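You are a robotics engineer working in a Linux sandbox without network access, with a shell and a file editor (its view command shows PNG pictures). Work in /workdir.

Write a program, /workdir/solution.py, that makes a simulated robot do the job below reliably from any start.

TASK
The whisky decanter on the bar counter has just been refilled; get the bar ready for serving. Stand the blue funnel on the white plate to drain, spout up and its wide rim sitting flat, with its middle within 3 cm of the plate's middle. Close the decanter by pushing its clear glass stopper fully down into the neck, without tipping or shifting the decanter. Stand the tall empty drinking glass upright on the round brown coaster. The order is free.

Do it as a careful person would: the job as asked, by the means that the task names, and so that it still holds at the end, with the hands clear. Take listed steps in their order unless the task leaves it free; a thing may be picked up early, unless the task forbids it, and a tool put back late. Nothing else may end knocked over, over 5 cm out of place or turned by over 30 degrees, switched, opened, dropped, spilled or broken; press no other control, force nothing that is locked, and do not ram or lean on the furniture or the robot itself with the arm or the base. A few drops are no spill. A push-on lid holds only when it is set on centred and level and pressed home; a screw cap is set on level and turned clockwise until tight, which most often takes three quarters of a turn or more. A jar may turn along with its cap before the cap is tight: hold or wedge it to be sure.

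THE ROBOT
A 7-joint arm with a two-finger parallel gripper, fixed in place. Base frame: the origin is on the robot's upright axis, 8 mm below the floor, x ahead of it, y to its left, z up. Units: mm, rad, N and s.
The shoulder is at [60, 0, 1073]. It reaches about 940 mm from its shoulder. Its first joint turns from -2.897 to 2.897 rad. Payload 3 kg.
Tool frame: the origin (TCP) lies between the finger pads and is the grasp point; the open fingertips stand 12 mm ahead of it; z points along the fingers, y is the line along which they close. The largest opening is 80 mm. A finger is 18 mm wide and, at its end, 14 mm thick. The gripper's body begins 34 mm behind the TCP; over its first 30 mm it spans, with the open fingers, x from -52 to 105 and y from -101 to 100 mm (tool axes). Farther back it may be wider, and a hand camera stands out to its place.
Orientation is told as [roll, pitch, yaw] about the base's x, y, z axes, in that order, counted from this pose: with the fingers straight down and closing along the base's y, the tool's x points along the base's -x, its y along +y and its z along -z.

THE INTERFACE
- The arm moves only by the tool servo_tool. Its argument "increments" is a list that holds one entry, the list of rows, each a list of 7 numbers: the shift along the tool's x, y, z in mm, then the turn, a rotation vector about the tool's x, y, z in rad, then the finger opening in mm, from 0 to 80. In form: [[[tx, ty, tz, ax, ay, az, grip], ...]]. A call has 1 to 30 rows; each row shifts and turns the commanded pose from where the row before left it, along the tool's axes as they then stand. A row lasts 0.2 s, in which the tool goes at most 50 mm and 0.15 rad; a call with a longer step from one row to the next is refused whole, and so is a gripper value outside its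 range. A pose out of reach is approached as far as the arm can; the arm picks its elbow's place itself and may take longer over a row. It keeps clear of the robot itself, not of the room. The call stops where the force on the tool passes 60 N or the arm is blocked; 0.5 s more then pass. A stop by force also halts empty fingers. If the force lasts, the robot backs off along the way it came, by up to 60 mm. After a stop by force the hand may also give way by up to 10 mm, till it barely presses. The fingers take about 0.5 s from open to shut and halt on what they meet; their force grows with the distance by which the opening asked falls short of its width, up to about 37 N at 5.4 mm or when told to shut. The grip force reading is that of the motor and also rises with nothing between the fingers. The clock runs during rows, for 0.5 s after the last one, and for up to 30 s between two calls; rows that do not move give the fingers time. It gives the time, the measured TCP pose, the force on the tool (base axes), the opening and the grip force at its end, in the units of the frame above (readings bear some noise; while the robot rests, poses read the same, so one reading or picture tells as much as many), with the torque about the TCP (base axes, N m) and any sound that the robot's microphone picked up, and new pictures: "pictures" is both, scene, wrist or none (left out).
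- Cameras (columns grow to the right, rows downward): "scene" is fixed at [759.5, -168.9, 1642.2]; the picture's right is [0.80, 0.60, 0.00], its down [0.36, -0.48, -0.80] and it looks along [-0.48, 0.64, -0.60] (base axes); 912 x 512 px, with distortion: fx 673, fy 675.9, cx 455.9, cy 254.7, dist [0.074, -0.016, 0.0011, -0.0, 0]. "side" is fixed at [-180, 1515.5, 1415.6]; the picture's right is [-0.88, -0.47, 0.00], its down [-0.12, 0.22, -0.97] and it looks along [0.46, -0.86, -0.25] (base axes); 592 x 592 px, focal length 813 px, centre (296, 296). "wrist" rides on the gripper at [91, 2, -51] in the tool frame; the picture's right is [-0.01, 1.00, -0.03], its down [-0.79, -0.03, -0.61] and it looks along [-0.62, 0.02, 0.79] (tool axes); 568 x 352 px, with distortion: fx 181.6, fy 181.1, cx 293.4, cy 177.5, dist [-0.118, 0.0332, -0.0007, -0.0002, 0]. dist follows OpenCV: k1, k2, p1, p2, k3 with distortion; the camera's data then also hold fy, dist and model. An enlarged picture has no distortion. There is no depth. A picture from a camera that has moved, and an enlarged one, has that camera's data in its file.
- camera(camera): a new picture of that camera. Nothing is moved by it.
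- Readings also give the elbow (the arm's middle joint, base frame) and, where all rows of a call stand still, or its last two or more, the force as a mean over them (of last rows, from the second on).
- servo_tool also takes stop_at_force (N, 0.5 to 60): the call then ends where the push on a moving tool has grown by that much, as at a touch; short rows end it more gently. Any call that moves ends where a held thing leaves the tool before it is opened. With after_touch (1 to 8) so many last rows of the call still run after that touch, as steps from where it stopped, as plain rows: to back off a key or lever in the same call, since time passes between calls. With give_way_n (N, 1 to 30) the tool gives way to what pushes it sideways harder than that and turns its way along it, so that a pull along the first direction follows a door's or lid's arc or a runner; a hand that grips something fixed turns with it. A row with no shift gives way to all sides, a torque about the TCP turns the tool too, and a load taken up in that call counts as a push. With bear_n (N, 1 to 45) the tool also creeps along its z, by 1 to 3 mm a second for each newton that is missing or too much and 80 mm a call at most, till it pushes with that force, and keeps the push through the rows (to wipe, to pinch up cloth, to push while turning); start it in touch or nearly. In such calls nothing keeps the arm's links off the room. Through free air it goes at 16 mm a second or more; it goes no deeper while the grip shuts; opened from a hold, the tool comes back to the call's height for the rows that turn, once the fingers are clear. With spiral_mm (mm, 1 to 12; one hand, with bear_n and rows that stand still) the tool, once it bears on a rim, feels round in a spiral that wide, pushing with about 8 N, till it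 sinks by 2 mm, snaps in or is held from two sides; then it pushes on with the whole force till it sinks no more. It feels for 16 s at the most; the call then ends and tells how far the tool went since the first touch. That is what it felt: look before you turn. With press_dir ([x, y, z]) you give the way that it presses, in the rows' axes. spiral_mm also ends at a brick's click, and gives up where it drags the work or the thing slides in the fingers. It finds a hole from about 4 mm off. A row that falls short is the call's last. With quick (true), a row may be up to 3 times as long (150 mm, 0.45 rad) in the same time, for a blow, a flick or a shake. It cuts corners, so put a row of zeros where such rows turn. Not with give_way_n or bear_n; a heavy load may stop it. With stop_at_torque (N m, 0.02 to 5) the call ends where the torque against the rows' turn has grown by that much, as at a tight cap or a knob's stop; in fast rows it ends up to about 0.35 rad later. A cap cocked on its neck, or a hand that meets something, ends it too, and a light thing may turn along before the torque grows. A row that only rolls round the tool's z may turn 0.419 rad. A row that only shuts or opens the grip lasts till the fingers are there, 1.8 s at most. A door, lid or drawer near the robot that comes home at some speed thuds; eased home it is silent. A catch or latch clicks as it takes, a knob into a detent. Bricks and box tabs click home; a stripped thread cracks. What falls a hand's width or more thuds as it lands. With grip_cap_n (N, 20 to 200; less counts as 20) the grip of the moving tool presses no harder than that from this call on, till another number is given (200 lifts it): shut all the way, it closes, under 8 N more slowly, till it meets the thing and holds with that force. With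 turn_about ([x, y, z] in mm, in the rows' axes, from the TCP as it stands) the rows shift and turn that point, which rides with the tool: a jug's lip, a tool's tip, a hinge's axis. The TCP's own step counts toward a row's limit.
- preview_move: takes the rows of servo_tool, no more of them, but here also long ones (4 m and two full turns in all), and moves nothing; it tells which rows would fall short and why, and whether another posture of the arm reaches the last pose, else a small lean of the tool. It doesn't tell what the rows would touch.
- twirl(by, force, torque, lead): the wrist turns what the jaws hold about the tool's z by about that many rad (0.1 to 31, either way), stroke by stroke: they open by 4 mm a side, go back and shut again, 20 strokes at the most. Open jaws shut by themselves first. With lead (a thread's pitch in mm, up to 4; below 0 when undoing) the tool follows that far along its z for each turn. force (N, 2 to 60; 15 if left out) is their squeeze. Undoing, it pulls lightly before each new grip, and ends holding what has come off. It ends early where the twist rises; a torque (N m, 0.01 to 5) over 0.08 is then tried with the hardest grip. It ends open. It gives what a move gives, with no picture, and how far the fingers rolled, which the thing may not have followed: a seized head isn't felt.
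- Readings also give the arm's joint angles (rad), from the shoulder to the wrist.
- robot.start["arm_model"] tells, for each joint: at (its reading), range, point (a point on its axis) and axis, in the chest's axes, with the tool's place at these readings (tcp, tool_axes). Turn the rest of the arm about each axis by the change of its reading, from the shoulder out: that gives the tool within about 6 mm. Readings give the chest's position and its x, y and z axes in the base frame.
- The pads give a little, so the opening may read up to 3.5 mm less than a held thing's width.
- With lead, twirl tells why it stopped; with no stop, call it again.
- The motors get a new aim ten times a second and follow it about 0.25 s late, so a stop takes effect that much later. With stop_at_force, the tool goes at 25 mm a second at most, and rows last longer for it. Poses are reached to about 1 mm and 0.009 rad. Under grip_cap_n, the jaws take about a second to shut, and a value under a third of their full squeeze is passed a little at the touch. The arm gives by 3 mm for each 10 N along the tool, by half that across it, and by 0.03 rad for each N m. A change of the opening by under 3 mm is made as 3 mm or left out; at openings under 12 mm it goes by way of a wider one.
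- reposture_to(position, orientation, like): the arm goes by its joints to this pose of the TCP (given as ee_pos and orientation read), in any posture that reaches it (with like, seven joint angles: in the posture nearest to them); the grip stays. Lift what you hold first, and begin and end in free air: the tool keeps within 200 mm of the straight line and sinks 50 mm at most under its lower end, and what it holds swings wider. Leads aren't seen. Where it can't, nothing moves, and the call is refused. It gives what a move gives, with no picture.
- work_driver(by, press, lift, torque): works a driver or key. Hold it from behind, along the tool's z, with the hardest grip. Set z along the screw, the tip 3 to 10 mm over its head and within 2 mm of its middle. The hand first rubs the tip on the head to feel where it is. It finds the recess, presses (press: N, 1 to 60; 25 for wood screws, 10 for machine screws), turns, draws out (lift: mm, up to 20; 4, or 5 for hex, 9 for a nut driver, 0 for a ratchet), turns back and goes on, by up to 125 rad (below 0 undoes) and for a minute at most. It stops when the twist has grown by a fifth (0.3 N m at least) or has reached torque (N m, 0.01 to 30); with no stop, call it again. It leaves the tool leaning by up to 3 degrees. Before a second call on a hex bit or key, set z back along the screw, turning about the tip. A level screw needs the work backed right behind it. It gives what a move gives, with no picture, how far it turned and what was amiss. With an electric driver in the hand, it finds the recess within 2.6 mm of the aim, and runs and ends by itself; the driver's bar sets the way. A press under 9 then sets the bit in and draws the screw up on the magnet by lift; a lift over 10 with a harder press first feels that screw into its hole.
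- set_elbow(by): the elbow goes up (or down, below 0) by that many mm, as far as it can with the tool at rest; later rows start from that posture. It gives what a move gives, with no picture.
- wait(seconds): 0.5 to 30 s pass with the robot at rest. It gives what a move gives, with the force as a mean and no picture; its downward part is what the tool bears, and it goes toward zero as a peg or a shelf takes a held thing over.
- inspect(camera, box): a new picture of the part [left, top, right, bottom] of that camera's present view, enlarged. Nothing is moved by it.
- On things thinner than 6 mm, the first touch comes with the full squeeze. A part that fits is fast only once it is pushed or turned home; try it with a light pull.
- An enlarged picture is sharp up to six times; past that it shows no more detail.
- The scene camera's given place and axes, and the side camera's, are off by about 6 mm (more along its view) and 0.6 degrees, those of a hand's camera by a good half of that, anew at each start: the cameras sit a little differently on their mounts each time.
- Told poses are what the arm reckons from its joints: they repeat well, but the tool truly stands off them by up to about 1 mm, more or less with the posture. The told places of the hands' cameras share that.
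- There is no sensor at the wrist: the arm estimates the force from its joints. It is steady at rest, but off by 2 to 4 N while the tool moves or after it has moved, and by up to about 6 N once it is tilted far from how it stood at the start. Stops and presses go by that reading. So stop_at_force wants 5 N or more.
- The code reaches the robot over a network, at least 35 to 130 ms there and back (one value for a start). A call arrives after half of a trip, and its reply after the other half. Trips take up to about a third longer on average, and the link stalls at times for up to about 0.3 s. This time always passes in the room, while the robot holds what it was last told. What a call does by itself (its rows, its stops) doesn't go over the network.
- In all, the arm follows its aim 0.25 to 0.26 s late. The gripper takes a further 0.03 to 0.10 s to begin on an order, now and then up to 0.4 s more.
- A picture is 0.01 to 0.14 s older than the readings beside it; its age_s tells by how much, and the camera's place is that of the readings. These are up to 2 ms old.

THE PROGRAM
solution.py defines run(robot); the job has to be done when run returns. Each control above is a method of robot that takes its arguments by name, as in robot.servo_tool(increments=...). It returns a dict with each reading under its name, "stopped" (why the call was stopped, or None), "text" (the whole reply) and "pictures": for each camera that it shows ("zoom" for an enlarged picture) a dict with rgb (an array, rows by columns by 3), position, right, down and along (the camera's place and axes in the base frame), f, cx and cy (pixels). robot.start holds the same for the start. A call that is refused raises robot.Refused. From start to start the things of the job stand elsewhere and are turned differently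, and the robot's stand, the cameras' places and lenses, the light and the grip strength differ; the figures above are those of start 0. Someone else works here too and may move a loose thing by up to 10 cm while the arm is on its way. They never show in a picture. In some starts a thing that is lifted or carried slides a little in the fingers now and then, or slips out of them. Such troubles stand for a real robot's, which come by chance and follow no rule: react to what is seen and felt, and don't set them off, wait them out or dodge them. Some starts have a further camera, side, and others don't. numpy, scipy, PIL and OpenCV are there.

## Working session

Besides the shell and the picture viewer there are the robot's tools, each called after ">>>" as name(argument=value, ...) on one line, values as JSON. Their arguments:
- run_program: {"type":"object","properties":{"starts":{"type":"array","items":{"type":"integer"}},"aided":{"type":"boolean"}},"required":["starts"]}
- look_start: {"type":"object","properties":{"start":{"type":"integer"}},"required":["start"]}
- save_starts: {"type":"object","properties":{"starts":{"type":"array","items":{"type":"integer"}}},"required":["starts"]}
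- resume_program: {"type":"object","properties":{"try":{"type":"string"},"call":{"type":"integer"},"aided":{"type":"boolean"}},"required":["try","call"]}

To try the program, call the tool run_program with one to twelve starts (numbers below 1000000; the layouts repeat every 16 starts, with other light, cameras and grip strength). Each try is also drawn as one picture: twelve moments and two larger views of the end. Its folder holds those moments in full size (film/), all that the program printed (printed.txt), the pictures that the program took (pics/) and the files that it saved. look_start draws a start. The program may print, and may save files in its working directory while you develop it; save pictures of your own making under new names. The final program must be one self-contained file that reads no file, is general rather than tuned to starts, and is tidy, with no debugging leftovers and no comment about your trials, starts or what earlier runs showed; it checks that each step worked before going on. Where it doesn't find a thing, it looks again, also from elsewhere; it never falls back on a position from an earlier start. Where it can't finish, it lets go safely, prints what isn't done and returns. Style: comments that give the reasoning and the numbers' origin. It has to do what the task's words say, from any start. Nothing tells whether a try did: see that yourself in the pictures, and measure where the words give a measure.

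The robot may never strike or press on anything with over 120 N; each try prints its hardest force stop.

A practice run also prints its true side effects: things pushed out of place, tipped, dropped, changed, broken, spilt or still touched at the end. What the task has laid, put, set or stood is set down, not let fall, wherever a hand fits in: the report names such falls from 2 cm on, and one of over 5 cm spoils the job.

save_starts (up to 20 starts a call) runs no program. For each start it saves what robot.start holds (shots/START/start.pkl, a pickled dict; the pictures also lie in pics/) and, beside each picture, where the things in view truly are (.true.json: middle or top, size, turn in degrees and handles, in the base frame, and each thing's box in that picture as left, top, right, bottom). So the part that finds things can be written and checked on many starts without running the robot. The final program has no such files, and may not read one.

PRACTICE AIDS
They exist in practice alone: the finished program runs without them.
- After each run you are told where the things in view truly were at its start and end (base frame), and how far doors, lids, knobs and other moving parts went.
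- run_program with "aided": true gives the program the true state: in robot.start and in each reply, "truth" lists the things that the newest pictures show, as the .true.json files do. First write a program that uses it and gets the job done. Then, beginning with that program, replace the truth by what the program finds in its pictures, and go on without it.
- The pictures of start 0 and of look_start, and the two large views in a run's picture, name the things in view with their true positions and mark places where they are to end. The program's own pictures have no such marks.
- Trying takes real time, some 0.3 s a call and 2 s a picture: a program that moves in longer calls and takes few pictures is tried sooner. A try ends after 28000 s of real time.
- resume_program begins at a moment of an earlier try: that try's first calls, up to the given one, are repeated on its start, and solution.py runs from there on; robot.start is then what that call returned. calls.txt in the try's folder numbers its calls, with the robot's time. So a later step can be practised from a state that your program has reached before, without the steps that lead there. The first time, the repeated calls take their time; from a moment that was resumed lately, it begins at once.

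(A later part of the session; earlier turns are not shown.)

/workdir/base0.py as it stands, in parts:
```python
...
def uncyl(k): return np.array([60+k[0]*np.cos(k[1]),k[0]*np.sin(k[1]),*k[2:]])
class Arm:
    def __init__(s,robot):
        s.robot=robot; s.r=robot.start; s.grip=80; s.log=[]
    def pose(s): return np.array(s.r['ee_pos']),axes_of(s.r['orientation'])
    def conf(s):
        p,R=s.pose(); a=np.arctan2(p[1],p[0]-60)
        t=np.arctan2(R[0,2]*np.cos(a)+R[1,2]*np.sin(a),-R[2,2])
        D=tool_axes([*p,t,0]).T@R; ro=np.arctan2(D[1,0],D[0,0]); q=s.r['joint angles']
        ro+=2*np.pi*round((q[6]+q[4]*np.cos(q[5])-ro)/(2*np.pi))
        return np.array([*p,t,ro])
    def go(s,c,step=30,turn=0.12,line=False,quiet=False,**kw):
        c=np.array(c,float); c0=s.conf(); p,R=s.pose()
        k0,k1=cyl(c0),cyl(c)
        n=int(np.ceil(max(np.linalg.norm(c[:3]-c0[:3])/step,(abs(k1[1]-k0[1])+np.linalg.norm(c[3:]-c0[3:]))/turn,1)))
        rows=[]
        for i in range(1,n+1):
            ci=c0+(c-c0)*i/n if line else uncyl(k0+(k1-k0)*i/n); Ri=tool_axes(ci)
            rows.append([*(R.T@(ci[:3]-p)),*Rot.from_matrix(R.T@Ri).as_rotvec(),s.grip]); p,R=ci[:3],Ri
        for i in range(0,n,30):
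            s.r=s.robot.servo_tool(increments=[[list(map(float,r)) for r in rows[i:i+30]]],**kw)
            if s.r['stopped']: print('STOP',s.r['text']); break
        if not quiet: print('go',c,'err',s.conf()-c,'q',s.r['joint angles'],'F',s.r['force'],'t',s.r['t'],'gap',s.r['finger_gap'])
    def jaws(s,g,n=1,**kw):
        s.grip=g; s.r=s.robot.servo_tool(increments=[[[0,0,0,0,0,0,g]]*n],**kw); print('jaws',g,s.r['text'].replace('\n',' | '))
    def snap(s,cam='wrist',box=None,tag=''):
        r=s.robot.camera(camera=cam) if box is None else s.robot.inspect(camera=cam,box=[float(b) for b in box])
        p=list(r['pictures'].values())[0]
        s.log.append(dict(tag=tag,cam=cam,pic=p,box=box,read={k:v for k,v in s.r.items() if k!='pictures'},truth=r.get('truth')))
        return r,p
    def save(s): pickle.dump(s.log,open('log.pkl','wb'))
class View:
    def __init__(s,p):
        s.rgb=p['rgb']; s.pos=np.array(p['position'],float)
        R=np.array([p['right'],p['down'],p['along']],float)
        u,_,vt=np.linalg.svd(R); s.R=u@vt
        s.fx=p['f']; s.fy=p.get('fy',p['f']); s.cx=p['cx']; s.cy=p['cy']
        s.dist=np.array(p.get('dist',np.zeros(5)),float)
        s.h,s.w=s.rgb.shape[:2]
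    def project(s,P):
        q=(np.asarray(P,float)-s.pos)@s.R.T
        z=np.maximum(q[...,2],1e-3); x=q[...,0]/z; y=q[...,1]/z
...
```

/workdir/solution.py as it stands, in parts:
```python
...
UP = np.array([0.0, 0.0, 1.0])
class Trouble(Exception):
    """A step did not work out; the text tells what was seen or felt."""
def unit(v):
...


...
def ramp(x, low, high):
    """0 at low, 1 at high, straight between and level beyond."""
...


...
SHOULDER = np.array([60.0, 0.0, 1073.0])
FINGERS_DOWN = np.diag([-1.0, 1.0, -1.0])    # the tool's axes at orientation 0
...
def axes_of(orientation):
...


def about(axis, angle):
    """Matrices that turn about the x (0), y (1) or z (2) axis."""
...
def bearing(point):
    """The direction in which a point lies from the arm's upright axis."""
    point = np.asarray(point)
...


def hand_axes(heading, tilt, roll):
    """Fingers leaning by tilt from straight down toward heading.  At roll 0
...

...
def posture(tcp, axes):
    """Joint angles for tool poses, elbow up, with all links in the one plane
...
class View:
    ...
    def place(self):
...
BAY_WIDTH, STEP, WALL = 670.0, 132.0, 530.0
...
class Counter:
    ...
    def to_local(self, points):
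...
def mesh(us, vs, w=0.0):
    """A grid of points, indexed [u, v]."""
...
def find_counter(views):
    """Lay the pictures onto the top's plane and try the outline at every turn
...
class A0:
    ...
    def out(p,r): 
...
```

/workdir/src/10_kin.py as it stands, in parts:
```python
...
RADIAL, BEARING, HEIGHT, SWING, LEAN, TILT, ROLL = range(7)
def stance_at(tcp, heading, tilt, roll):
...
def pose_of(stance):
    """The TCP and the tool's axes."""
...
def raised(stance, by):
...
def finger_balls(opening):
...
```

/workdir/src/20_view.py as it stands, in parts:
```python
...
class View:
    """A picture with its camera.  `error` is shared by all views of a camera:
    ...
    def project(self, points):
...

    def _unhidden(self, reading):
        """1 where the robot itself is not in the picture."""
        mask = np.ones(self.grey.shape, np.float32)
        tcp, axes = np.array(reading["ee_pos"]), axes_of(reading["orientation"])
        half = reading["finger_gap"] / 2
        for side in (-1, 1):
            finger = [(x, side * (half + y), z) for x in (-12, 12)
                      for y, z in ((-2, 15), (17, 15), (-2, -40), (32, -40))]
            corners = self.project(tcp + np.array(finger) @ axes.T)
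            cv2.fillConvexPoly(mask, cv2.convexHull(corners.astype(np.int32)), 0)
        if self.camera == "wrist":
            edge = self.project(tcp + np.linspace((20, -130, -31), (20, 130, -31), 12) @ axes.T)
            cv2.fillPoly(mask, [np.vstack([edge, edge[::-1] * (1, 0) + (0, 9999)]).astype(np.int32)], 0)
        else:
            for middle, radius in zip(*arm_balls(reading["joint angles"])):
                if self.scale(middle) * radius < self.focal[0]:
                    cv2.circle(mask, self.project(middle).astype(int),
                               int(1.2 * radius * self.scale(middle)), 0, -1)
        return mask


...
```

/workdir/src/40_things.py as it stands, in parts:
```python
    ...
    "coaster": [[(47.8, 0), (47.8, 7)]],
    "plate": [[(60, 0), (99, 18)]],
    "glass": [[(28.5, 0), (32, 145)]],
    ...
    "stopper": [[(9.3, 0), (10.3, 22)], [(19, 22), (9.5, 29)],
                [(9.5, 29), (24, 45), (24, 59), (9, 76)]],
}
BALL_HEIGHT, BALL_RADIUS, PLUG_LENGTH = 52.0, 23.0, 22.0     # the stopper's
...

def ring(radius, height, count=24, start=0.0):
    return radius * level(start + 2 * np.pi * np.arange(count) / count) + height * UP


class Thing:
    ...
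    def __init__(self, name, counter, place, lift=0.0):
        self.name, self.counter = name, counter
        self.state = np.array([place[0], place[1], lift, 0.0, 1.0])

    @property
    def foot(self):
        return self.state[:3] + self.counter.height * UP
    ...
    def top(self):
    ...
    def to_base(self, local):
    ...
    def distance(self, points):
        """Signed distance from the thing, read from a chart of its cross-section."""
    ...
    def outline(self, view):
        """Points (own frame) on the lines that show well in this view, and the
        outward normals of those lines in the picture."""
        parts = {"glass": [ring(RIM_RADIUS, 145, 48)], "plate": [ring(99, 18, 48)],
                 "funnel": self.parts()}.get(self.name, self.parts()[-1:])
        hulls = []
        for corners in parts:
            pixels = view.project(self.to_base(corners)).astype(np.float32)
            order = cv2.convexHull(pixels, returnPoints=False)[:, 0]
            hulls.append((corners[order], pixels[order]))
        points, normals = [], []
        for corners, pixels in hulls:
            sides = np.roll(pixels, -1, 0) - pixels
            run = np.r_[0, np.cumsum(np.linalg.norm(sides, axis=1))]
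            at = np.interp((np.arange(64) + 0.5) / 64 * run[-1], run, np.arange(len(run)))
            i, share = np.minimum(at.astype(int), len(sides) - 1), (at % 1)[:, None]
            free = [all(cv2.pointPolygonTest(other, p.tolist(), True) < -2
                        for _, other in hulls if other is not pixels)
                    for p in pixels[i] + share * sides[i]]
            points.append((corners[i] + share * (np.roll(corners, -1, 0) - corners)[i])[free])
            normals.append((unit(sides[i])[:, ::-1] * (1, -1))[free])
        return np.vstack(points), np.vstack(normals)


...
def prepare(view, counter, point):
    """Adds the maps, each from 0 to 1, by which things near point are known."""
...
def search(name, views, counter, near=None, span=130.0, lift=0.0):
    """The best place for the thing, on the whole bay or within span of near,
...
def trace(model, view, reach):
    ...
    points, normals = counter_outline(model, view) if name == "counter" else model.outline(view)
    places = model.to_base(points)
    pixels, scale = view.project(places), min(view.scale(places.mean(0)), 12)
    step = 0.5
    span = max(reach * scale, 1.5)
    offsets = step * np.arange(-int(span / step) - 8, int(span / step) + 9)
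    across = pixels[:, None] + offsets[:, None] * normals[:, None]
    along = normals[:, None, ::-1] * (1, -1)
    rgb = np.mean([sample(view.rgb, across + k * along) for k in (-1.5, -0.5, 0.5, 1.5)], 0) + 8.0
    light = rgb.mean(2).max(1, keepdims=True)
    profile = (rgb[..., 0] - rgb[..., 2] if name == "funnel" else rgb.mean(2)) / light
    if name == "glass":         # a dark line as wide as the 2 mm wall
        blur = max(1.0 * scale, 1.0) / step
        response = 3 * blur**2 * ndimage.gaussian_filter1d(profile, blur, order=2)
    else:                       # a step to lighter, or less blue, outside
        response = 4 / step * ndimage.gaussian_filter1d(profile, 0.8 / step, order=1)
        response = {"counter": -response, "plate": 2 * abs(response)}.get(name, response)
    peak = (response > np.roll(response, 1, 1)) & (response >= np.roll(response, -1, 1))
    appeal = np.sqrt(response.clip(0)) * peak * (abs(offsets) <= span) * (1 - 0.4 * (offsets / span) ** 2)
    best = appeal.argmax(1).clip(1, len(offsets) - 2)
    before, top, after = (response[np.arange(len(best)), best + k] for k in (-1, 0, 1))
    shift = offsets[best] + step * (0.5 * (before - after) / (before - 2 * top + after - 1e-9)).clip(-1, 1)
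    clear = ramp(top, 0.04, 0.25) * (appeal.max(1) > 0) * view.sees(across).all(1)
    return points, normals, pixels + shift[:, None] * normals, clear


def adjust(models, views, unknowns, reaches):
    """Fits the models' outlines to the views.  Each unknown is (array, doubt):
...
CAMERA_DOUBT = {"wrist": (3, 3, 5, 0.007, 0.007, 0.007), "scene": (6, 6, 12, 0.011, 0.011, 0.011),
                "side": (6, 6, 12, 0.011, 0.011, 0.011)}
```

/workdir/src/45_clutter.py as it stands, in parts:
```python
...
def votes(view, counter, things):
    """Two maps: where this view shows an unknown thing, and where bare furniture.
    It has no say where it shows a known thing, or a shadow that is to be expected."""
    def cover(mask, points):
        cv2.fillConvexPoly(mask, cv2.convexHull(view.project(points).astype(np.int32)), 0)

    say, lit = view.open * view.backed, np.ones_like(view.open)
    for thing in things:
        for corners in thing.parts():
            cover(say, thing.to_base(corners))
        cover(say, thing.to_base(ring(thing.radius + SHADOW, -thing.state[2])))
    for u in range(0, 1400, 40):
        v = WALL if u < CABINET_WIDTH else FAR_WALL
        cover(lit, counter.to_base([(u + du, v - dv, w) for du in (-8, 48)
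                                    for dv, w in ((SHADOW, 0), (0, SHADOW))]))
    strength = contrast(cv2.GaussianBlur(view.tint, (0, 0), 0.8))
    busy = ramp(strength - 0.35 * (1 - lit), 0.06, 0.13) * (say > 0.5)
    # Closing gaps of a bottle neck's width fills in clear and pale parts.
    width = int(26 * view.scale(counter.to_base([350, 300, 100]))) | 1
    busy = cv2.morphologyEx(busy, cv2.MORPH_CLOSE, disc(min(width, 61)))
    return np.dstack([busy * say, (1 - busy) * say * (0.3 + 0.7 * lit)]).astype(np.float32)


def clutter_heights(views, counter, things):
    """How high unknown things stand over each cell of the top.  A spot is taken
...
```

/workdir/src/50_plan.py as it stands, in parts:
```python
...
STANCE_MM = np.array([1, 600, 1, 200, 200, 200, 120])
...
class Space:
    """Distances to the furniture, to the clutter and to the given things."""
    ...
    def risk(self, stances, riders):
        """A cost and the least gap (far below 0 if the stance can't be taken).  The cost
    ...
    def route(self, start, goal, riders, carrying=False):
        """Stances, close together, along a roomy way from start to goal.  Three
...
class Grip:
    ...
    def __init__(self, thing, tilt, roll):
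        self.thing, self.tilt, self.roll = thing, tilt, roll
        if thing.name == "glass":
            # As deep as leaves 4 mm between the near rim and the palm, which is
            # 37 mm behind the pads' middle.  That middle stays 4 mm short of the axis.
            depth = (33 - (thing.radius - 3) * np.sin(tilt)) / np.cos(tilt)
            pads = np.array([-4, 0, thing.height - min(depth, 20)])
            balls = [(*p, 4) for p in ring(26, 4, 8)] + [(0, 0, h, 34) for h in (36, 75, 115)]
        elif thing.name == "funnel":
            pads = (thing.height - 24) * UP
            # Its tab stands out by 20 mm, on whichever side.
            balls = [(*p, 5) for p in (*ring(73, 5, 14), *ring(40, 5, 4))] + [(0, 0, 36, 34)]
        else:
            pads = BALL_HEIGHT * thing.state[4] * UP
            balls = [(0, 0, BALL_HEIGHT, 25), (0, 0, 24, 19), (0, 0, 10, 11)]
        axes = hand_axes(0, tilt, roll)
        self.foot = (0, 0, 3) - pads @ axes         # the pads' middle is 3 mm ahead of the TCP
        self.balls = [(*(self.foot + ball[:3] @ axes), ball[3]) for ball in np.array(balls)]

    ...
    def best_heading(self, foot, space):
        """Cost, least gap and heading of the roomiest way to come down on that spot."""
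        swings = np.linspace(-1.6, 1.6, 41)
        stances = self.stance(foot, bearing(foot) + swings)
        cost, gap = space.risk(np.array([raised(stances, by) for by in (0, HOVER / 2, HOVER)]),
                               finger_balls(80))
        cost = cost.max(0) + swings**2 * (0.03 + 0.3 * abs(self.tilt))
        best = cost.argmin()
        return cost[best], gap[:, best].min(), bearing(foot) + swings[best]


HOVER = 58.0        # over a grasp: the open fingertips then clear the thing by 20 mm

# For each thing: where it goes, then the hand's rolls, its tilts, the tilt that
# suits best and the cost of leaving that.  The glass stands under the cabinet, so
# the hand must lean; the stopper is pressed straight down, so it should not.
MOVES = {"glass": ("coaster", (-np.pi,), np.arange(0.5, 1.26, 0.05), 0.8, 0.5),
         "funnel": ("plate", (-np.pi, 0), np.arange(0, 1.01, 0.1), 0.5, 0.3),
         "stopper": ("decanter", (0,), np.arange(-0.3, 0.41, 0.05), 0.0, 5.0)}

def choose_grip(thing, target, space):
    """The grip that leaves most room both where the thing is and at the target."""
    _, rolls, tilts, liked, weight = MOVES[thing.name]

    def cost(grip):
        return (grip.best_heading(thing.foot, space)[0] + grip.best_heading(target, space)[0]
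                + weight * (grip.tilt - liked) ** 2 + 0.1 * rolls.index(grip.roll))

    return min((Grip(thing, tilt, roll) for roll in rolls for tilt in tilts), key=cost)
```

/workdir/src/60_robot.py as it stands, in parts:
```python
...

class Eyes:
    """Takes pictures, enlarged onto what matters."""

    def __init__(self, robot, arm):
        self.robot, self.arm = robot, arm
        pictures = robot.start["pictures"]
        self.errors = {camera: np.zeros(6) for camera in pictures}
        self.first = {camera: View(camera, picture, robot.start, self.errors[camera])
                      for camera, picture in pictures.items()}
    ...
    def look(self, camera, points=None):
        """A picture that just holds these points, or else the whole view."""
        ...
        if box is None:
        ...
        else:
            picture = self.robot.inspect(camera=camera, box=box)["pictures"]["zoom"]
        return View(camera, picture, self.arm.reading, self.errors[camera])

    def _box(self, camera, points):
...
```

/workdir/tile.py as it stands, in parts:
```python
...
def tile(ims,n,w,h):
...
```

```bash
cd /workdir && python3 - <<'E'
p='/workdir/src/40_things.py';s=open(p).read()
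s=s.replace("0) + 8.0\n","0) + 8.0\n    rgb = rgb**2                # undo the gamma, or blurred dark things look too small\n")
s=s.replace("clear = ramp(top, 0.04, 0.25)","clear = ramp(top, 0.07, 0.4)")
s=s.replace("[(60, 0), (99, 18)]","[(60, 0), (99.8, 19)]").replace("ring(99, 18, 48)","ring(99.8, 19, 48)")
s=s.replace("(24, 45), (24, 59)","(24.3, 45), (24.3, 60)")
open(p,'w').write(s)
p='/workdir/src/50_plan.py';s=open(p).read()
s=s.replace('''        cost, gap = space.risk(np.array([raised(stances, by) for by in (0, HOVER / 2, HOVER)]),
                               finger_balls(80))''','''        cost, gap = space.risk(np.linspace(stances, raised(stances, self.hover), 3), finger_balls(80))''')
s=s.replace('''HOVER = 58.0        # over a grasp: the open fingertips then clear the thing by 20 mm

''','')
s=s.replace('''        axes = hand_axes(0, tilt, roll)
''','''        # So far above the grasp the fingertips clear the thing's top by 20 mm.
        self.hover = thing.height - pads[2] + 32
        axes = hand_axes(0, tilt, roll)
''')
s=s.replace("np.arange(-0.3, 0.41, 0.05), 0.0, 5.0","np.arange(-0.2, 0.56, 0.05), 0.0, 4.0").replace("swings**2 * (0.03 + 0.3 * abs(self.tilt))","0.04 * swings**2")
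open(p,'w').write(s)
p='/workdir/src/60_robot.py';s=open(p).read()
s=s.replace('''class Eyes:''','''class Arm:
    """Moves the arm, and keeps track of its readings and of what it holds."""

    def __init__(self, robot):
        self.robot, self.reading = robot, robot.start
        self.opening = 80.0         # as last asked for
        self.swing = 0.0            # likewise; a pose alone doesn't tell it from roll
        self.grip = None

    @property
    def tcp(self):
        return np.array(self.reading["ee_pos"], float)

    @property
    def axes(self):
        return axes_of(self.reading["orientation"])

    @property
    def joints(self):
        return np.array(self.reading["joint angles"], float)

    @property
    def gap(self):
        return self.reading["finger_gap"]

    @property
    def force(self):
        return np.array(self.reading["force"], float)

    @property
    def stance(self):
        heading = bearing(self.tcp) + self.swing
        lean, back, spin = Rotation.from_matrix(
            about(2, -heading) @ self.axes @ FINGERS_DOWN).as_euler("XYZ")
        roll = (1.5 * np.pi - spin) % (2 * np.pi) - 1.5 * np.pi
        return stance_at(self.tcp, heading, -back, roll) + lean * np.eye(7)[LEAN]

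    @property
    def riders(self):
        return finger_balls(self.gap) + (self.grip.balls if self.grip else [])

    def steer(self, stances, **options):
        """One call with a row for each stance.  Gives why it stopped, if it did."""
        tcp, axes, rows = self.tcp, self.axes, []
        for next_tcp, next_axes in zip(*pose_of(np.array(stances))):
            rows.append([*(next_tcp - tcp) @ axes, *Rotation.from_matrix(axes.T @ next_axes).as_rotvec()])
            tcp, axes = next_tcp, next_axes
        self.swing = stances[-1][SWING]
        return self._servo(rows, **options)

    def stand(self, rows, **options):
        return self._servo([[0] * 6] * rows, **options)

    def _servo(self, rows, **options):
        self.reading = self.robot.servo_tool(
            increments=[[[*map(float, row), self.opening] for row in rows]], **options)
        self._check_hold()
        return self.reading["stopped"]

    def _check_hold(self):
        if self.grip and (self.gap < 0.6 * self.grip.width or "left the tool" in str(self.reading["stopped"])):
            name, self.grip = self.grip.thing.name, None
            raise Trouble(f"the {name} slipped out of the fingers")

    def repose(self, stance):
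        """Goes there by the joints, into the planned posture.  False if refused."""
        tcp, axes = pose_of(stance)
        try:
            self.reading = self.robot.reposture_to(
                position=tcp.tolist(), like=np.nan_to_num(posture(stance)).tolist(),
                orientation=Rotation.from_matrix(axes @ FINGERS_DOWN).as_euler("xyz").tolist())
        except self.robot.Refused:
            return False
        self.swing = stance[SWING]
        self._check_hold()
        if self.reading["stopped"]:
            raise Trouble(f"the arm was stopped: {self.reading['stopped']}")
        return True

    def glide(self, path, step, **options):
        """Follows the path in rows of at most step mm, easing in and out."""
        run = np.r_[0, np.linalg.norm(np.diff(path, axis=0) * STANCE_MM, axis=1).cumsum()]
        for start, end in zip(*(np.linspace(0, run[-1], int(run[-1] / (12 * step)) + 2)[k:] for k in (0, 1))):
            count = int(1.6 * (end - start) / step) + 2
            at = start + (end - start) * np.sin(np.linspace(0, np.pi / 2, count + 1)[1:]) ** 2
            stances = np.transpose([np.interp(at, run, column) for column in np.transpose(path)])
            stopped = self.steer(stances, **options)
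            if stopped or np.linalg.norm(self.tcp - pose_of(stances[-1])[0]) > 8:
                raise Trouble(f"the arm fell short: {stopped}")
            # Rows let the elbow drift off the posture whose clearance was checked.
            if abs(self.joints - posture(stances[-1])).max() > 0.25:
                self.repose(stances[-1])

    def go(self, goal, space):
        """Takes a planned way to the goal: gently with a load, else by the joints."""
        path = space.route(self.stance, goal, self.riders, carrying=bool(self.grip))
        if self.grip:
            return self.glide(path, 24)
        postures, gaps = posture(path), space.risk(path, self.riders)[1]
        here = 0
        while here < len(path) - 1:
            # The longest stride that, made by the joints, keeps as clear as the path.
            for there in range(len(path) - 1, here, -5):
                stride = np.linspace(self.joints, postures[there], 40)
                if space.gaps(stride, self.riders).min() > min(gaps[here:there + 1].min() - 3, 35):
                    break
            if not self.repose(path[there]):
                self.glide(path[here:there + 1], 16)
            here = there

    def move(self, goal, step=12, **options):
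        """A short, straight move."""
        self.glide([self.stance, goal], step, **options)

    def feel_down(self, distance, step):
        """Sinks until it touches; False if it doesn't within the distance.  The
        stop comes 0.25 s late, so rows of 1.5 mm add about 6 N to the 6 N asked."""
        return bool(self.steer([raised(self.stance, -by) for by in
                                np.linspace(0, distance, int(distance / step) + 2)[1:]], stop_at_force=6))

    def set_jaws(self, opening, **options):
        self.opening, self.grip = float(opening), None
        self.stand(3, **options)


class Eyes:''')
open(p,'w').write(s)
p='/workdir/src/50_plan.py';s=open(p).read()
s=s.replace("            balls = [(*p, 4) for p in ring(26","            self.width = 2 * thing.radius\n            balls = [(*p, 4) for p in ring(26")
s=s.replace("            # Its tab stands","            self.width = 14.0\n            # Its tab stands")
s=s.replace("            balls = [(0, 0, BALL_HEIGHT, 25)","            self.width = 2 * BALL_RADIUS\n            balls = [(0, 0, BALL_HEIGHT, 25)")
open(p,'w').write(s)
E
cat > src/70_bar.py <<'E'
# ---------------------------------------------------------------- knowing the bar

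TALLEST = 300.0     # a wine bottle: until it is seen, the top counts as full of them
FOUND = 0.27        # search scores lie above 0.4 on a thing and below 0.2 off it


class Bar:
    """What has been seen of the counter, and the looking that it takes."""

    def __init__(self, arm, eyes):
        self.arm, self.eyes = arm, eyes
        self.counter = self._find_counter()
        self.things = {}
        self.clutter = TALLEST * (mesh(MAP_US, MAP_VS)[..., :2].min(-1) > 0)

    def space(self, *without):
        return Space(self.counter, self.clutter, [t for t in self.things.values() if t not in without])

    def _find_counter(self):
        """With the hand drawn in, pans its camera toward where the first pictures
        suggest the counter, and further each way if its outline isn't plain."""
        views = [view for camera, view in self.eyes.first.items() if camera != "side"]
        guess = find_counter(views)[0]
        square = guess.state[3] + np.pi / 2
        middle = np.clip(bearing(guess.to_base([BAY_WIDTH / 2, 200, 0])), square - 0.3, square + 0.3)
        start = bearing(self.arm.tcp)
        middle = np.clip(middle, start - 1.2, start + 1.2)
        side = np.copysign(0.4, start - middle)
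        for count, toward in enumerate((start, middle + side, middle - side, start - 2 * side, start + 2 * side)):
            stance = np.array([300, toward, SHOULDER[2] + 190, 0, 0, 0, 0])
            if not self.arm.repose(stance):
                self.arm.move(stance, 16)
            if count:
                views.append(self.eyes.look("wrist"))
            if count > 1:
                counter, score = find_counter(views)
                if score > 0.7:
                    return counter
        raise Trouble("the counter was not found")

    def _lookout(self, u, roll, space):
        """A stance for looking at the top from about u along its front edge.
        Under the hand the camera looks across the top, over it nearly down."""
        along, back, tilt = (x.ravel() for x in np.meshgrid(
            np.arange(-150, 151, 30), np.arange(0, 121, 30), np.arange(0.15, 0.9, 0.1)))
        tcp = self.counter.to_base(np.stack([u + along, (90 if roll else -30) - back, 0 * back + TALLEST + 45], -1))
        sight = self.counter.to_base([350, 290, 0]) - tcp
        stances = stance_at(tcp, bearing(tcp) if roll else np.arctan2(sight[:, 1], sight[:, 0]), tilt, roll)
        stances[:, RADIAL] = stances[:, RADIAL].clip(300)
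        stances[:, SWING] = stances[:, SWING].clip(-1.6, 1.6)
        cost = (space.risk(stances, self.arm.riders)[0] + (along**2 + back**2) / 200**2
                + 2 * (tilt - (0.85 if roll else 0.15)) ** 2)
        return stances[cost.argmin()]

    def survey(self, aside=0.0):
        """Looks at the whole bay from seven places, and finds all that stands in it."""
        counter, space = self.counter, self.space()
        bay = counter.to_base([(u, v, w) for u in (-20, 780) for v, w in ((-20, 0), (WALL, 0), (450, 200))])
        rounds = [(0, (20, 240, 460, 700)), (-np.pi, (150, 450, 700))]
        views = []
        for roll, us in rounds[::1 if self.arm.stance[ROLL] > -np.pi / 2 else -1]:
            for u in us[::1 if counter.to_local(self.arm.tcp)[0] < 350 else -1]:
                self.arm.go(self._lookout(u + aside, roll, space), space)
                views.append(self.eyes.look("wrist", bay))
                if u == 20:         # from here the arm hides least
                    views += [self.eyes.look(camera, bay) for camera in self.eyes.fixed]
        self._interpret(views)

    def _interpret(self, views):
        counter, things = self.counter, {}
        wrist = [view for view in views if view.camera == "wrist"]

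        def fit(reaches):
            return adjust([counter, *things.values()], wrist,
                          [(counter.state, (10, 10, 10, 0.03)), (wrist[0].error, CAMERA_DOUBT["wrist"])]
                          + [(thing.state, thing.doubt) for thing in things.values()], reaches)

        def find(names, pictures):
            for view in pictures:
                prepare(view, counter, counter.to_base([350, 250, 50]))
            for name in names:
                # A thing stands on the top, or else already in its place.
                finds = [search(name, pictures, counter)]
                if name in SEATS and SEATS[name][0] in things:
                    base = things[SEATS[name][0]]
                    thing, score = search(name, pictures, counter, base.foot, 0.4 * base.radius, SEATS[name][1])
                    finds.append((thing, 1.3 * score))
                thing, score = max(finds, key=lambda found: found[1])
                debug(name, [(counter.to_local(t.foot).round(), round(s, 2)) for t, s in finds])
                if score > FOUND:
                    things[name] = thing

        # The edges and the coloured things set the cameras right; only then do
        # the thin lines of the clear things agree between the pictures.
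        adjust([counter], wrist, [(counter.state, (20, 20, 15, 0.05))], (30, 15, 6))
        find(("coaster", "plate", "funnel"), wrist)
        fit((10, 5, 3, 2))
        for view in views:
            if view.camera != "wrist":
                adjust([counter, *things.values()], [view], [(view.error, CAMERA_DOUBT[view.camera])],
                       (35, 20, 10, 5, 3))
        find(("glass", "decanter", "stopper"), views)
        debug(np.round(fit((5, 3, 2, 2)), 2))
        for thing in things.values():
            thing.views = wrist
        self.things = things
        self.clutter = clutter_heights(views, counter, things.values())

    def look_again(self, thing):
        """Checks from close by that the thing is still where it was, else finds it
        anew round about.  Gives how far its place had to be corrected."""
        before = thing.foot

        def close_look():
            corners = np.vstack([ring(thing.radius + 22, h, 8) for h in (thing.height - 60, thing.height + 15)])
            view = self.eyes.look("wrist", thing.to_base(corners.clip([-999, -999, 0])))
            borne = adjust([thing], [view], [(thing.state, thing.doubt * (1, 1, 0, 1, 0))], (8, 5, 3, 2))[0]
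            debug("close", thing.name, round(borne, 2), thing.foot - before)
            return view, borne > 0.45

        view, plain = close_look()
        if plain and np.linalg.norm(thing.foot - before) < 4:
            thing.views = thing.views + [view]
            adjust([thing], thing.views, [(thing.state, thing.doubt)], (3, 2))
        else:
            thing.state[:2] = before[:2]
            around = before + np.vstack([ring(170, 0, 8), ring(170, thing.height, 8)])
            views = [prepare(self.eyes.look(camera, around), self.counter, before)
                     for camera in ("wrist", *self.eyes.fixed)]
            found, score = search(thing.name, views, self.counter, before, lift=thing.state[2])
            debug("wide", thing.name, round(score, 2), found.foot - before)
            if score < FOUND:
                raise Trouble(f"the {thing.name} is no longer where it was")
            thing.state[:2] = found.state[:2]
            thing.views = [close_look()[0]]
        return np.linalg.norm(thing.foot - before)


E
cat > src/80_jobs.py <<'E'
# ---------------------------------------------------------------- the job

def seat_of(name, bar):
    """Where the foot of the thing is to end."""
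    base, height = SEATS[name]
    return bar.things[base].foot + height * bar.things[base].state[4] * UP


def pick_up(name, arm, bar):
    thing = bar.things[name]
    for _ in range(4):
        space = bar.space(thing)
        grip = choose_grip(thing, seat_of(name, bar), space)
        _, gap, heading = grip.best_heading(thing.foot, space)
        debug("grip", name, grip.tilt, grip.roll, gap, heading - bearing(thing.foot))
        if gap < -15:       # the clutter's map errs on the large side by about so much
            raise Trouble(f"there is no room for the hand at the {name}")
        arm.go(raised(grip.stance(thing.foot, heading), grip.hover), bar.space())
        if bar.look_again(thing) < 10:
            break
    else:
        raise Trouble(f"the {name} does not stay put")
    stance = grip.stance(thing.foot, heading)
    arm.move(raised(stance, grip.hover - 12))
    arm.move(stance, 5, stop_at_force=8)
    arm.set_jaws(grip.width + 7)
    arm.set_jaws(0)
    debug("gap", arm.gap, arm.force)
    if abs(arm.gap - grip.width) > 7:
        raise Trouble(f"the fingers shut to {arm.gap:.0f} mm, not on the {name}")
    arm.grip = grip
    arm.move(raised(stance, 20), 6)


def bring_over(name, above, arm, bar):
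    """Carries the thing to so far above its seat.  Gives the stance that seats it."""
    grip, base = arm.grip, bar.things[SEATS[name][0]]
    for _ in range(4):
        space = bar.space(grip.thing)
        _, gap, heading = grip.best_heading(seat_of(name, bar), space)
        debug("place", name, gap, heading - bearing(base.foot))
        if gap < -15:
            raise Trouble(f"there is no room for the hand at the {base.name}")
        arm.go(raised(grip.stance(seat_of(name, bar), heading), above), space)
        if bar.look_again(base) < 10:
            stance = grip.stance(seat_of(name, bar), heading)
            arm.move(raised(stance, above - 6), 5)
            return stance
    raise Trouble(f"the {base.name} does not stay put")


def let_go(arm):
    """Opens the fingers, first only just, and lifts them clear."""
    grip = arm.grip
    grip.thing.state[:3] = arm.tcp + arm.axes @ grip.foot - grip.thing.counter.height * UP
    arm.set_jaws(min(arm.gap + 8, 80))
    arm.set_jaws(80)
    arm.move(raised(arm.stance, grip.hover))


def stand_on_seat(name, arm, bar):
    pick_up(name, arm, bar)
    seated = bring_over(name, 26, arm, bar)
    before = arm.force
    touched = arm.feel_down(28, 1.5)
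    debug("touch", touched, arm.stance[HEIGHT] - seated[HEIGHT], arm.force - before, arm.gap)
    if not touched:
        raise Trouble(f"the {name} met nothing to stand on")
    let_go(arm)


def close_decanter(name, arm, bar):
    pick_up(name, arm, bar)
    seated = bring_over(name, PLUG_LENGTH + 18, arm, bar)
    before = arm.force
    touched = arm.feel_down(PLUG_LENGTH + 19, 1.5)
    debug("touch", touched, arm.tcp - pose_of(seated)[0], arm.force - before, arm.gap)
    if not touched or arm.stance[HEIGHT] > seated[HEIGHT] + 14:
        raise Trouble("the stopper did not enter the neck")
    way = unit(-UP @ arm.axes * (0.5, 0.5, 1)).tolist()
    for force in (20, 45, 3):
        arm.stand(10, bear_n=force, press_dir=way)
        debug("press", force, arm.tcp - pose_of(seated)[0], arm.force - before, arm.gap, arm.reading.get("heard"))
    let_go(arm)


JOBS = {"glass": stand_on_seat, "funnel": stand_on_seat, "stopper": close_decanter}


def run(robot):
    arm = Arm(robot)
    bar = Bar(arm, Eyes(robot, arm))
    bar.survey()
    for name, job in JOBS.items():
        job(name, arm, bar)
    bar.survey()
E
python3 - <<'E'
p='/workdir/src/40_things.py';s=open(p).read()
s=s.replace('''

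def ring(''','''
# What each thing is to end on, and how high its foot then is over the top.
SEATS = {"glass": ("coaster", 7.0), "funnel": ("plate", 5.0), "stopper": ("decanter", 185.0)}


def ring(''',1)
s=s.replace('''lift, 0.0, 1.0])
''','''lift, 0.0, 1.0])
        self.doubt = np.array([8, 8, 0, 0.3 * (name == "stopper"), 0.03])
        self.views = []             # those that show it where it now is
''')
open(p,'w').write(s)
p='/workdir/src/50_plan.py';s=open(p).read()
s=s.replace("For each thing: where it goes, then the hand's","For each thing: the hand's").replace('("coaster", (','((').replace('("plate", (','((').replace('("decanter", (','((').replace("_, rolls, tilts, liked, weight = MOVES","rolls, tilts, liked, weight = HOLDS").replace("MOVES =","HOLDS =")
open(p,'w').write(s)
E
cat > dev_log.py <<'E'


import pickle as _pickle, time as _time
_L=None;_out=[]
def debug(*a):
    _out.append('[%d] '%(len(_L.log)-1)+' '.join(('%.2f'%x if isinstance(x,float) else str(x)) for x in a).replace('array','').replace('np.float64','').replace('np.float32',''))
_print=print
def print(*a): _print(*a); debug('PRINT',*a)
class _Logged:
    def __init__(s,robot):
        s._r=robot; s.Refused=robot.Refused; s.start=robot.start; s.log=[]; s._add('start',{},robot.start)
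    def _add(s,name,kw,r):
        r=dict(r); r['pictures']={c:{k:v for k,v in p.items() if k!='rgb'} for c,p in (r.get('pictures') or {}).items()}
        s.log.append((name,kw,r))
    def __getattr__(s,name):
        f=getattr(s._r,name)
        def call(**kw):
            try: r=f(**kw)
            except s.Refused as e: debug('REFUSED',name,str(e)[:60],np.array(kw.get('like',0))); raise
            s._add(name,kw,r)
            if r.get('stopped') or r.get('heard'): debug('  !',str(r.get('stopped'))[:50],'| heard:',r.get('heard'))
            return r
        return call
_run=run
def run(robot):
    global _L
    _L=_Logged(robot); t=_time.process_time(); _out.clear()
    np.set_printoptions(precision=1,suppress=True,linewidth=200)
    try: _run(_L)
    finally:
        _pickle.dump(_L.log,open('log.pkl','wb')); debug('cpu',round(_time.process_time()-t)); open('debug.txt','w').write('\n'.join(_out)+'\n')
E
cat > build.sh <<'E'
cd /workdir && cat src/[0-9]*.py dev_log.py > solution.py && python3 -m py_compile solution.py && wc -l solution.py
E
sh build.sh
```

```text
1306 solution.py
```

>>> run_program(starts=[51], aided=true)

```text
start 51: the program crashed; ended at 69 s after 57 calls; force stops 0; side effects: tall glass is still touched; picture: runs/008_start51/film.png
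truly, at the start (base frame, mm): funnel middle [410.0, 299.0, 976.0], turned -24.0 degrees; side plate middle [237.0, 559.0, 923.0], turned 32.0 degrees; crystal decanter middle [498.0, 171.0, 1017.0], turned -140.0 degrees; highball glass middle [487.0, 546.0, 986.0], turned 135.0 degrees; coaster middle [344.0, 742.0, 917.0], turned -161.0 degrees
truly, at the end (base frame, mm): funnel middle [410.0, 299.0, 976.0], turned -24.0 degrees; side plate middle [237.0, 559.0, 923.0], turned 32.0 degrees; crystal decanter middle [498.0, 171.0, 1017.0], turned -140.0 degrees; highball glass middle [347.0, 751.0, 1019.0], turned 152.0 degrees; coaster middle [344.0, 742.0, 917.0], turned -161.0 degrees; left bar cabinet drawer middle [436.0, 497.0, 772.0], slid to 0.0 (shut 0.0, open 408.0); whisky tumbler middle [527.0, 588.0, 1451.0], turned -56.0 degrees
truly, parts that move: left bar cabinet drawer slides from 0 (shut) to 408 (open) mm: 0 at the start, 0 to 0 on the way, 0 at the end
Traceback (most recent call last):
  File "solution.py", line 1304, in run
    try: _run(_L)
         ~~~~^^^^
  File "solution.py", line 1274, in run
    job(name, arm, bar)
    ~~~^^^^^^^^^^^^^^^^
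  File "solution.py", line 1242, in stand_on_seat
    seated = bring_over(name, 26, arm, bar)
  File "solution.py", line 1228, in bring_over
    raise Trouble(f"the {base.name} does not stay put")
<run_path>.Trouble: the coaster does not stay put
```

```bash
cd /workdir && cat runs/008_start51/debug.txt && cat > tl.py <<'E'
import sys,glob,cv2
from tile import tile
d=sys.argv[1];a,b=int(sys.argv[2]),int(sys.argv[3]);n=int(sys.argv[4]) if len(sys.argv)>4 else 3;w=int(sys.argv[5]) if len(sys.argv)>5 else 480
fs=[f for f in sorted(glob.glob(f'runs/{d}/pics/*.png')) if a<=int(f.split('/')[-1].split('_')[0])<=b];print([f.split('/')[-1][:-4] for f in fs])
ims=[cv2.imread(f) for f in fs]
for i,f in zip(ims,fs): cv2.putText(i,f.split('/')[-1][:3],(5,22),0,0.7,(0,255,255),2)
cv2.imwrite('v/a.png',tile(ims,n,w,w*5//8))
E
ls runs/008_start51/pics/*.png | xargs -n1 basename | tr '\n' ' '; python3 tl.py 008_start51 30 52
```

```text
[25] coaster [(([ 81., 295.,   0.]), (0.95))]
[25] plate [(([153.,  97.,   0.]), (0.65))]
[25] funnel [(([463.,  67.,   0.]), (0.74)), (([114.,  53.,   5.]), (0.0))]
[25] glass [(([326., 289.,   0.]), (0.79)), (([ 78., 309.,   7.]), (0.05))]
[25] decanter [(([625.,  61.,   0.]), (0.78))]
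[25] stopper [(([520., 247.,   0.]), (0.58)), (([612.,  41., 185.]), (0.09))]
[25] [0.8 1.  0.8 0.9 0.8 0.6 0.6]
[25] grip glass 0.85 -3.14 56.66 0.00
[28] close glass 1.00 [-0.8  1.1  0. ]
[32] gap 64.30 [-0.7  1.   2.9]
[33] place glass 56.91 0.00
[35] close coaster 0.22 [4.9 2.5 0. ]
[38] wide coaster 0.92 [-2.8  3.5  0. ]
[39] close coaster 0.28 [-0.8 10.5  0. ]
[39] place glass 53.31 0.00
[41] close coaster 0.31 [0.1 1.9 0. ]
[44] wide coaster 0.97 [-4.1 -9.3  0. ]
[45] close coaster 0.27 [-9.2 -5.3  0. ]
[45] place glass 58.76 0.00
[47] close coaster 0.30 [-1.5  4.8  0. ]
[50] wide coaster 0.93 [ 8.4 -2.5  0. ]
[51] close coaster 0.25 [11.2  5.   0. ]
[51] place glass 52.70 0.00
[53] close coaster 0.34 [3.5 0.1 0. ]
[56] wide coaster 0.97 [ -5.7 -10.9   0. ]
[57] close coaster 0.19 [ -9.7 -18.3   0. ]
[57] cpu 15
000_scene.png 000_side.png 000_wrist.png 004_wrist.png 006_wrist.png 009_zoom.png 012_zoom.png 015_zoom.png 017_zoom.png 018_zoom.png 019_zoom.png 023_zoom.png 028_zoom.png 030_zoom.png 034_zoom.png 043_zoom.png 044_zoom.png 045_zoom.png 046_zoom.png 047_zoom.png 049_zoom.png 050_zoom.png 051_zoom.png 052_zoom.png 053_zoom.png 055_zoom.png 056_zoom.png 057_zoom.png 058_zoom.png 059_zoom.png 062_zoom.png 063_zoom.png 064_zoom.png 065_zoom.png 066_zoom.png ['030_zoom', '034_zoom', '043_zoom', '044_zoom', '045_zoom', '046_zoom', '047_zoom', '049_zoom', '050_zoom', '051_zoom', '052_zoom']
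```

View /workdir/v/a.png

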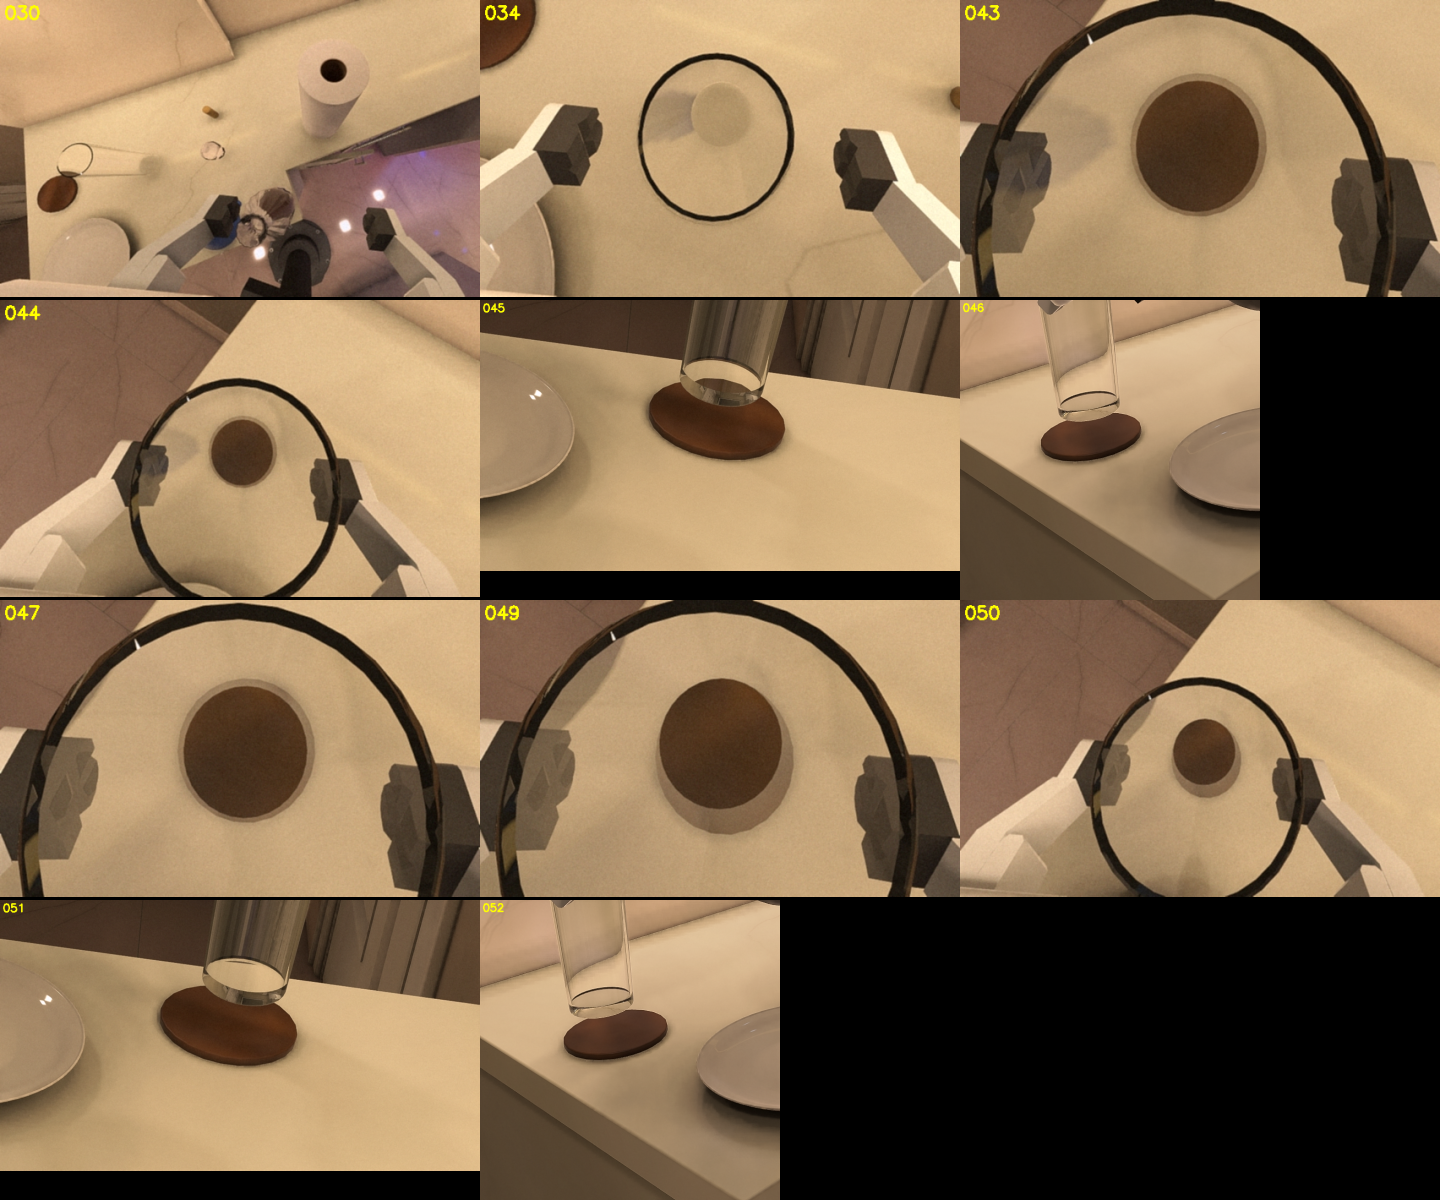

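```bash
cd /workdir && python3 - <<'E'
p='/workdir/src/20_view.py';s=open(p).read()
s=s.replace('''    def _unhidden(self, reading):''','''    def blank(self, mask, points):
        """Clears the mask wherever the convex body with these corners shows."""
        cv2.fillConvexPoly(mask, cv2.convexHull(self.project(points).clip(-9999, 9999).astype(np.int32)), 0)

    def _unhidden(self, reading):''')
s=s.replace('''            corners = self.project(tcp + np.array(finger) @ axes.T)
            cv2.fillConvexPoly(mask, cv2.convexHull(corners.astype(np.int32)), 0)
''','''            self.blank(mask, tcp + np.array(finger) @ axes.T)
''')
open(p,'w').write(s)
p='/workdir/src/45_clutter.py';s=open(p).read()
s=s.replace('''    def cover(mask, points):
        cv2.fillConvexPoly(mask, cv2.convexHull(view.project(points).astype(np.int32)), 0)

''','').replace("cover(","view.blank(").replace("                                    for dv, w in","                                         for dv, w in")
open(p,'w').write(s)
p='/workdir/src/60_robot.py';s=open(p).read()
s=s.replace('''        return View(camera, picture, self.arm.reading, self.errors[camera])
''','''        view = View(camera, picture, self.arm.reading, self.errors[camera])
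        if self.arm.grip:
            load = self.arm.grip.thing
            parts = load.parts()
            if load.name == "glass":        # its wall can be seen through, not its base or rim
                parts = [np.vstack([ring(31, 0), ring(31, 16)]),
                         *(ring(RIM_RADIUS, 145, 48)[:, None] + ring(4, 0, 6))]
            for corners in parts:
                view.blank(view.open, load.to_base(corners))
        return view
''')
s=s.replace('''        if self.grip and (self.gap < 0.6 * self.grip.width or "left the tool" in str(self.reading["stopped"])):
            name, self.grip = self.grip.thing.name, None
            raise Trouble(f"the {name} slipped out of the fingers")
''','''        """Moves the load along with the hand, and notices if it is gone."""
        if self.grip:
            load = self.grip.thing
            load.state[:3] += self.tcp + self.axes @ self.grip.foot - load.foot
            load.views = []
            if self.gap < 0.6 * self.grip.width or "left the tool" in str(self.reading["stopped"]):
                self.grip = None
                raise Trouble(f"the {load.name} slipped out of the fingers")
''')
open(p,'w').write(s)
p='/workdir/src/80_jobs.py';s=open(p).read()
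s=s.replace('''    grip.thing.state[:3] = arm.tcp + arm.axes @ grip.foot - grip.thing.counter.height * UP
''','')
s=s.replace('''        arm.go(raised(grip.stance(seat_of(name, bar), heading), above), space)
        if bar.look_again(base) < 10:
            stance = grip.stance(seat_of(name, bar), heading)
            arm.move(raised(stance, above - 6), 5)
            return stance''','''        path = space.route(arm.stance, raised(grip.stance(seat_of(name, bar), heading), above),
                           arm.riders, carrying=True)
        # The glass would hide the coaster, so it halts short for the look.
        way_left = np.linalg.norm(pose_of(path)[0] - pose_of(path[-1])[0], axis=1)
        halt = np.argmax(way_left <= (85 if name == "glass" else 0.1))
        arm.glide(path[:halt + 1], 24)
        if bar.look_again(base) < 10:
            stance = grip.stance(seat_of(name, bar), heading)
            arm.glide([*path[halt:], raised(stance, above - 6)], 16)
            return stance''')
open(p,'w').write(s)
E
sh build.sh
```

```text
1324 solution.py
```

>>> run_program(starts=[51], aided=true)

```text
start 51: the program crashed; ended at 129 s after 67 calls; force stops 0; side effects: none; picture: runs/009_start51/film.png
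truly, at the start (base frame, mm): funnel middle [410.0, 299.0, 976.0], turned -24.0 degrees; side plate middle [237.0, 559.0, 923.0], turned 32.0 degrees; crystal decanter middle [498.0, 171.0, 1017.0], turned -140.0 degrees; highball glass middle [487.0, 546.0, 986.0], turned 135.0 degrees; coaster middle [344.0, 742.0, 917.0], turned -161.0 degrees
truly, at the end (base frame, mm): funnel middle [246.0, 568.0, 985.0], turned 26.0 degrees; side plate middle [241.0, 561.0, 923.0], turned 32.0 degrees; crystal decanter middle [498.0, 171.0, 1017.0], turned -140.0 degrees; highball glass middle [345.0, 741.0, 993.0], turned 151.0 degrees; coaster middle [344.0, 742.0, 917.0], turned -161.0 degrees; decanter stopper middle [535.0, 363.0, 951.0], turned -45.0 degrees; wine cork middle [675.0, 436.0, 935.0], turned -51.0 degrees; left bar cabinet drawer middle [436.0, 497.0, 772.0], slid to 0.0 (shut 0.0, open 408.0); kitchen roll middle [755.0, 130.0, 1028.0], turned -45.0 degrees
truly, parts that move: left bar cabinet drawer slides from 0 (shut) to 408 (open) mm: 0 at the start, 0 to 0 on the way, 0 at the end
Traceback (most recent call last):
  File "solution.py", line 1322, in run
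    try: _run(_L)
         ~~~~^^^^
  File "solution.py", line 1292, in run
    job(name, arm, bar)
    ~~~^^^^^^^^^^^^^^^^
  File "solution.py", line 1271, in close_decanter
    seated = bring_over(name, PLUG_LENGTH + 18, arm, bar)
  File "solution.py", line 1242, in bring_over
    arm.glide(path[:halt + 1], 24)
    ~~~~~~~~~^^^^^^^^^^^^^^^^^^^^^
  File "solution.py", line 974, in glide
    stopped = self.steer(stances, **options)
  File "solution.py", line 931, in steer
    return self._servo(rows, **options)
           ~~~~~~~~~~~^^^^^^^^^^^^^^^^^
  File "solution.py", line 939, in _servo
    self._check_hold()
    ~~~~~~~~~~~~~~~~^^
  File "solution.py", line 950, in _check_hold
    raise Trouble(f"the {load.name} slipped out of the fingers")
<run_path>.Trouble: the stopper slipped out of the fingers
```

```bash
cd /workdir && tail -n +7 runs/009_start51/debug.txt; python3 tl.py 009_start51 31 90
```

```text
[25] [0.8 1.  0.8 0.9 0.8 0.5 0.6]
[25] grip glass 0.85 -3.14 56.78 0.00
[28] close glass 1.00 [-0.5  1.1  0. ]
[32] gap 64.30 [-0.2  0.3  1.4]
[33] place glass 57.13 0.00
[35] close coaster 0.53 [-1.7  1.6  0. ]
[37]   ! stopped in row 16: the force on the tool changed b | heard: None
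[37] touch True 0.12 [-1.4  3.   1.3] 64.30
[40] grip funnel 0.30 -3.14 52.17 -0.56
[44] close funnel 1.00 [0.6 0.4 0. ]
[48] gap 16.30 [-1.   0.2  2.1]
[49] place funnel 62.57 -0.08
[52] close plate 0.72 [-0.7  0.6  0. ]
[54]   ! stopped in row 15: the force on the tool changed b | heard: None
[54] touch True 3.66 [-0.5  0.1  1.2] 16.00
[57] grip stopper -0.00 0 29.58 -0.08
[61] close stopper 0.50 [-2.   0.5  0. ]
[65] gap 47.40 [2.  0.6 3.8]
[66] place stopper 29.33 0.16
[67]   ! stopped in row 8: the held thing left the tool; th | heard: None
[67] cpu 17
['034_zoom', '043_zoom', '054_zoom', '065_zoom', '076_zoom']
```

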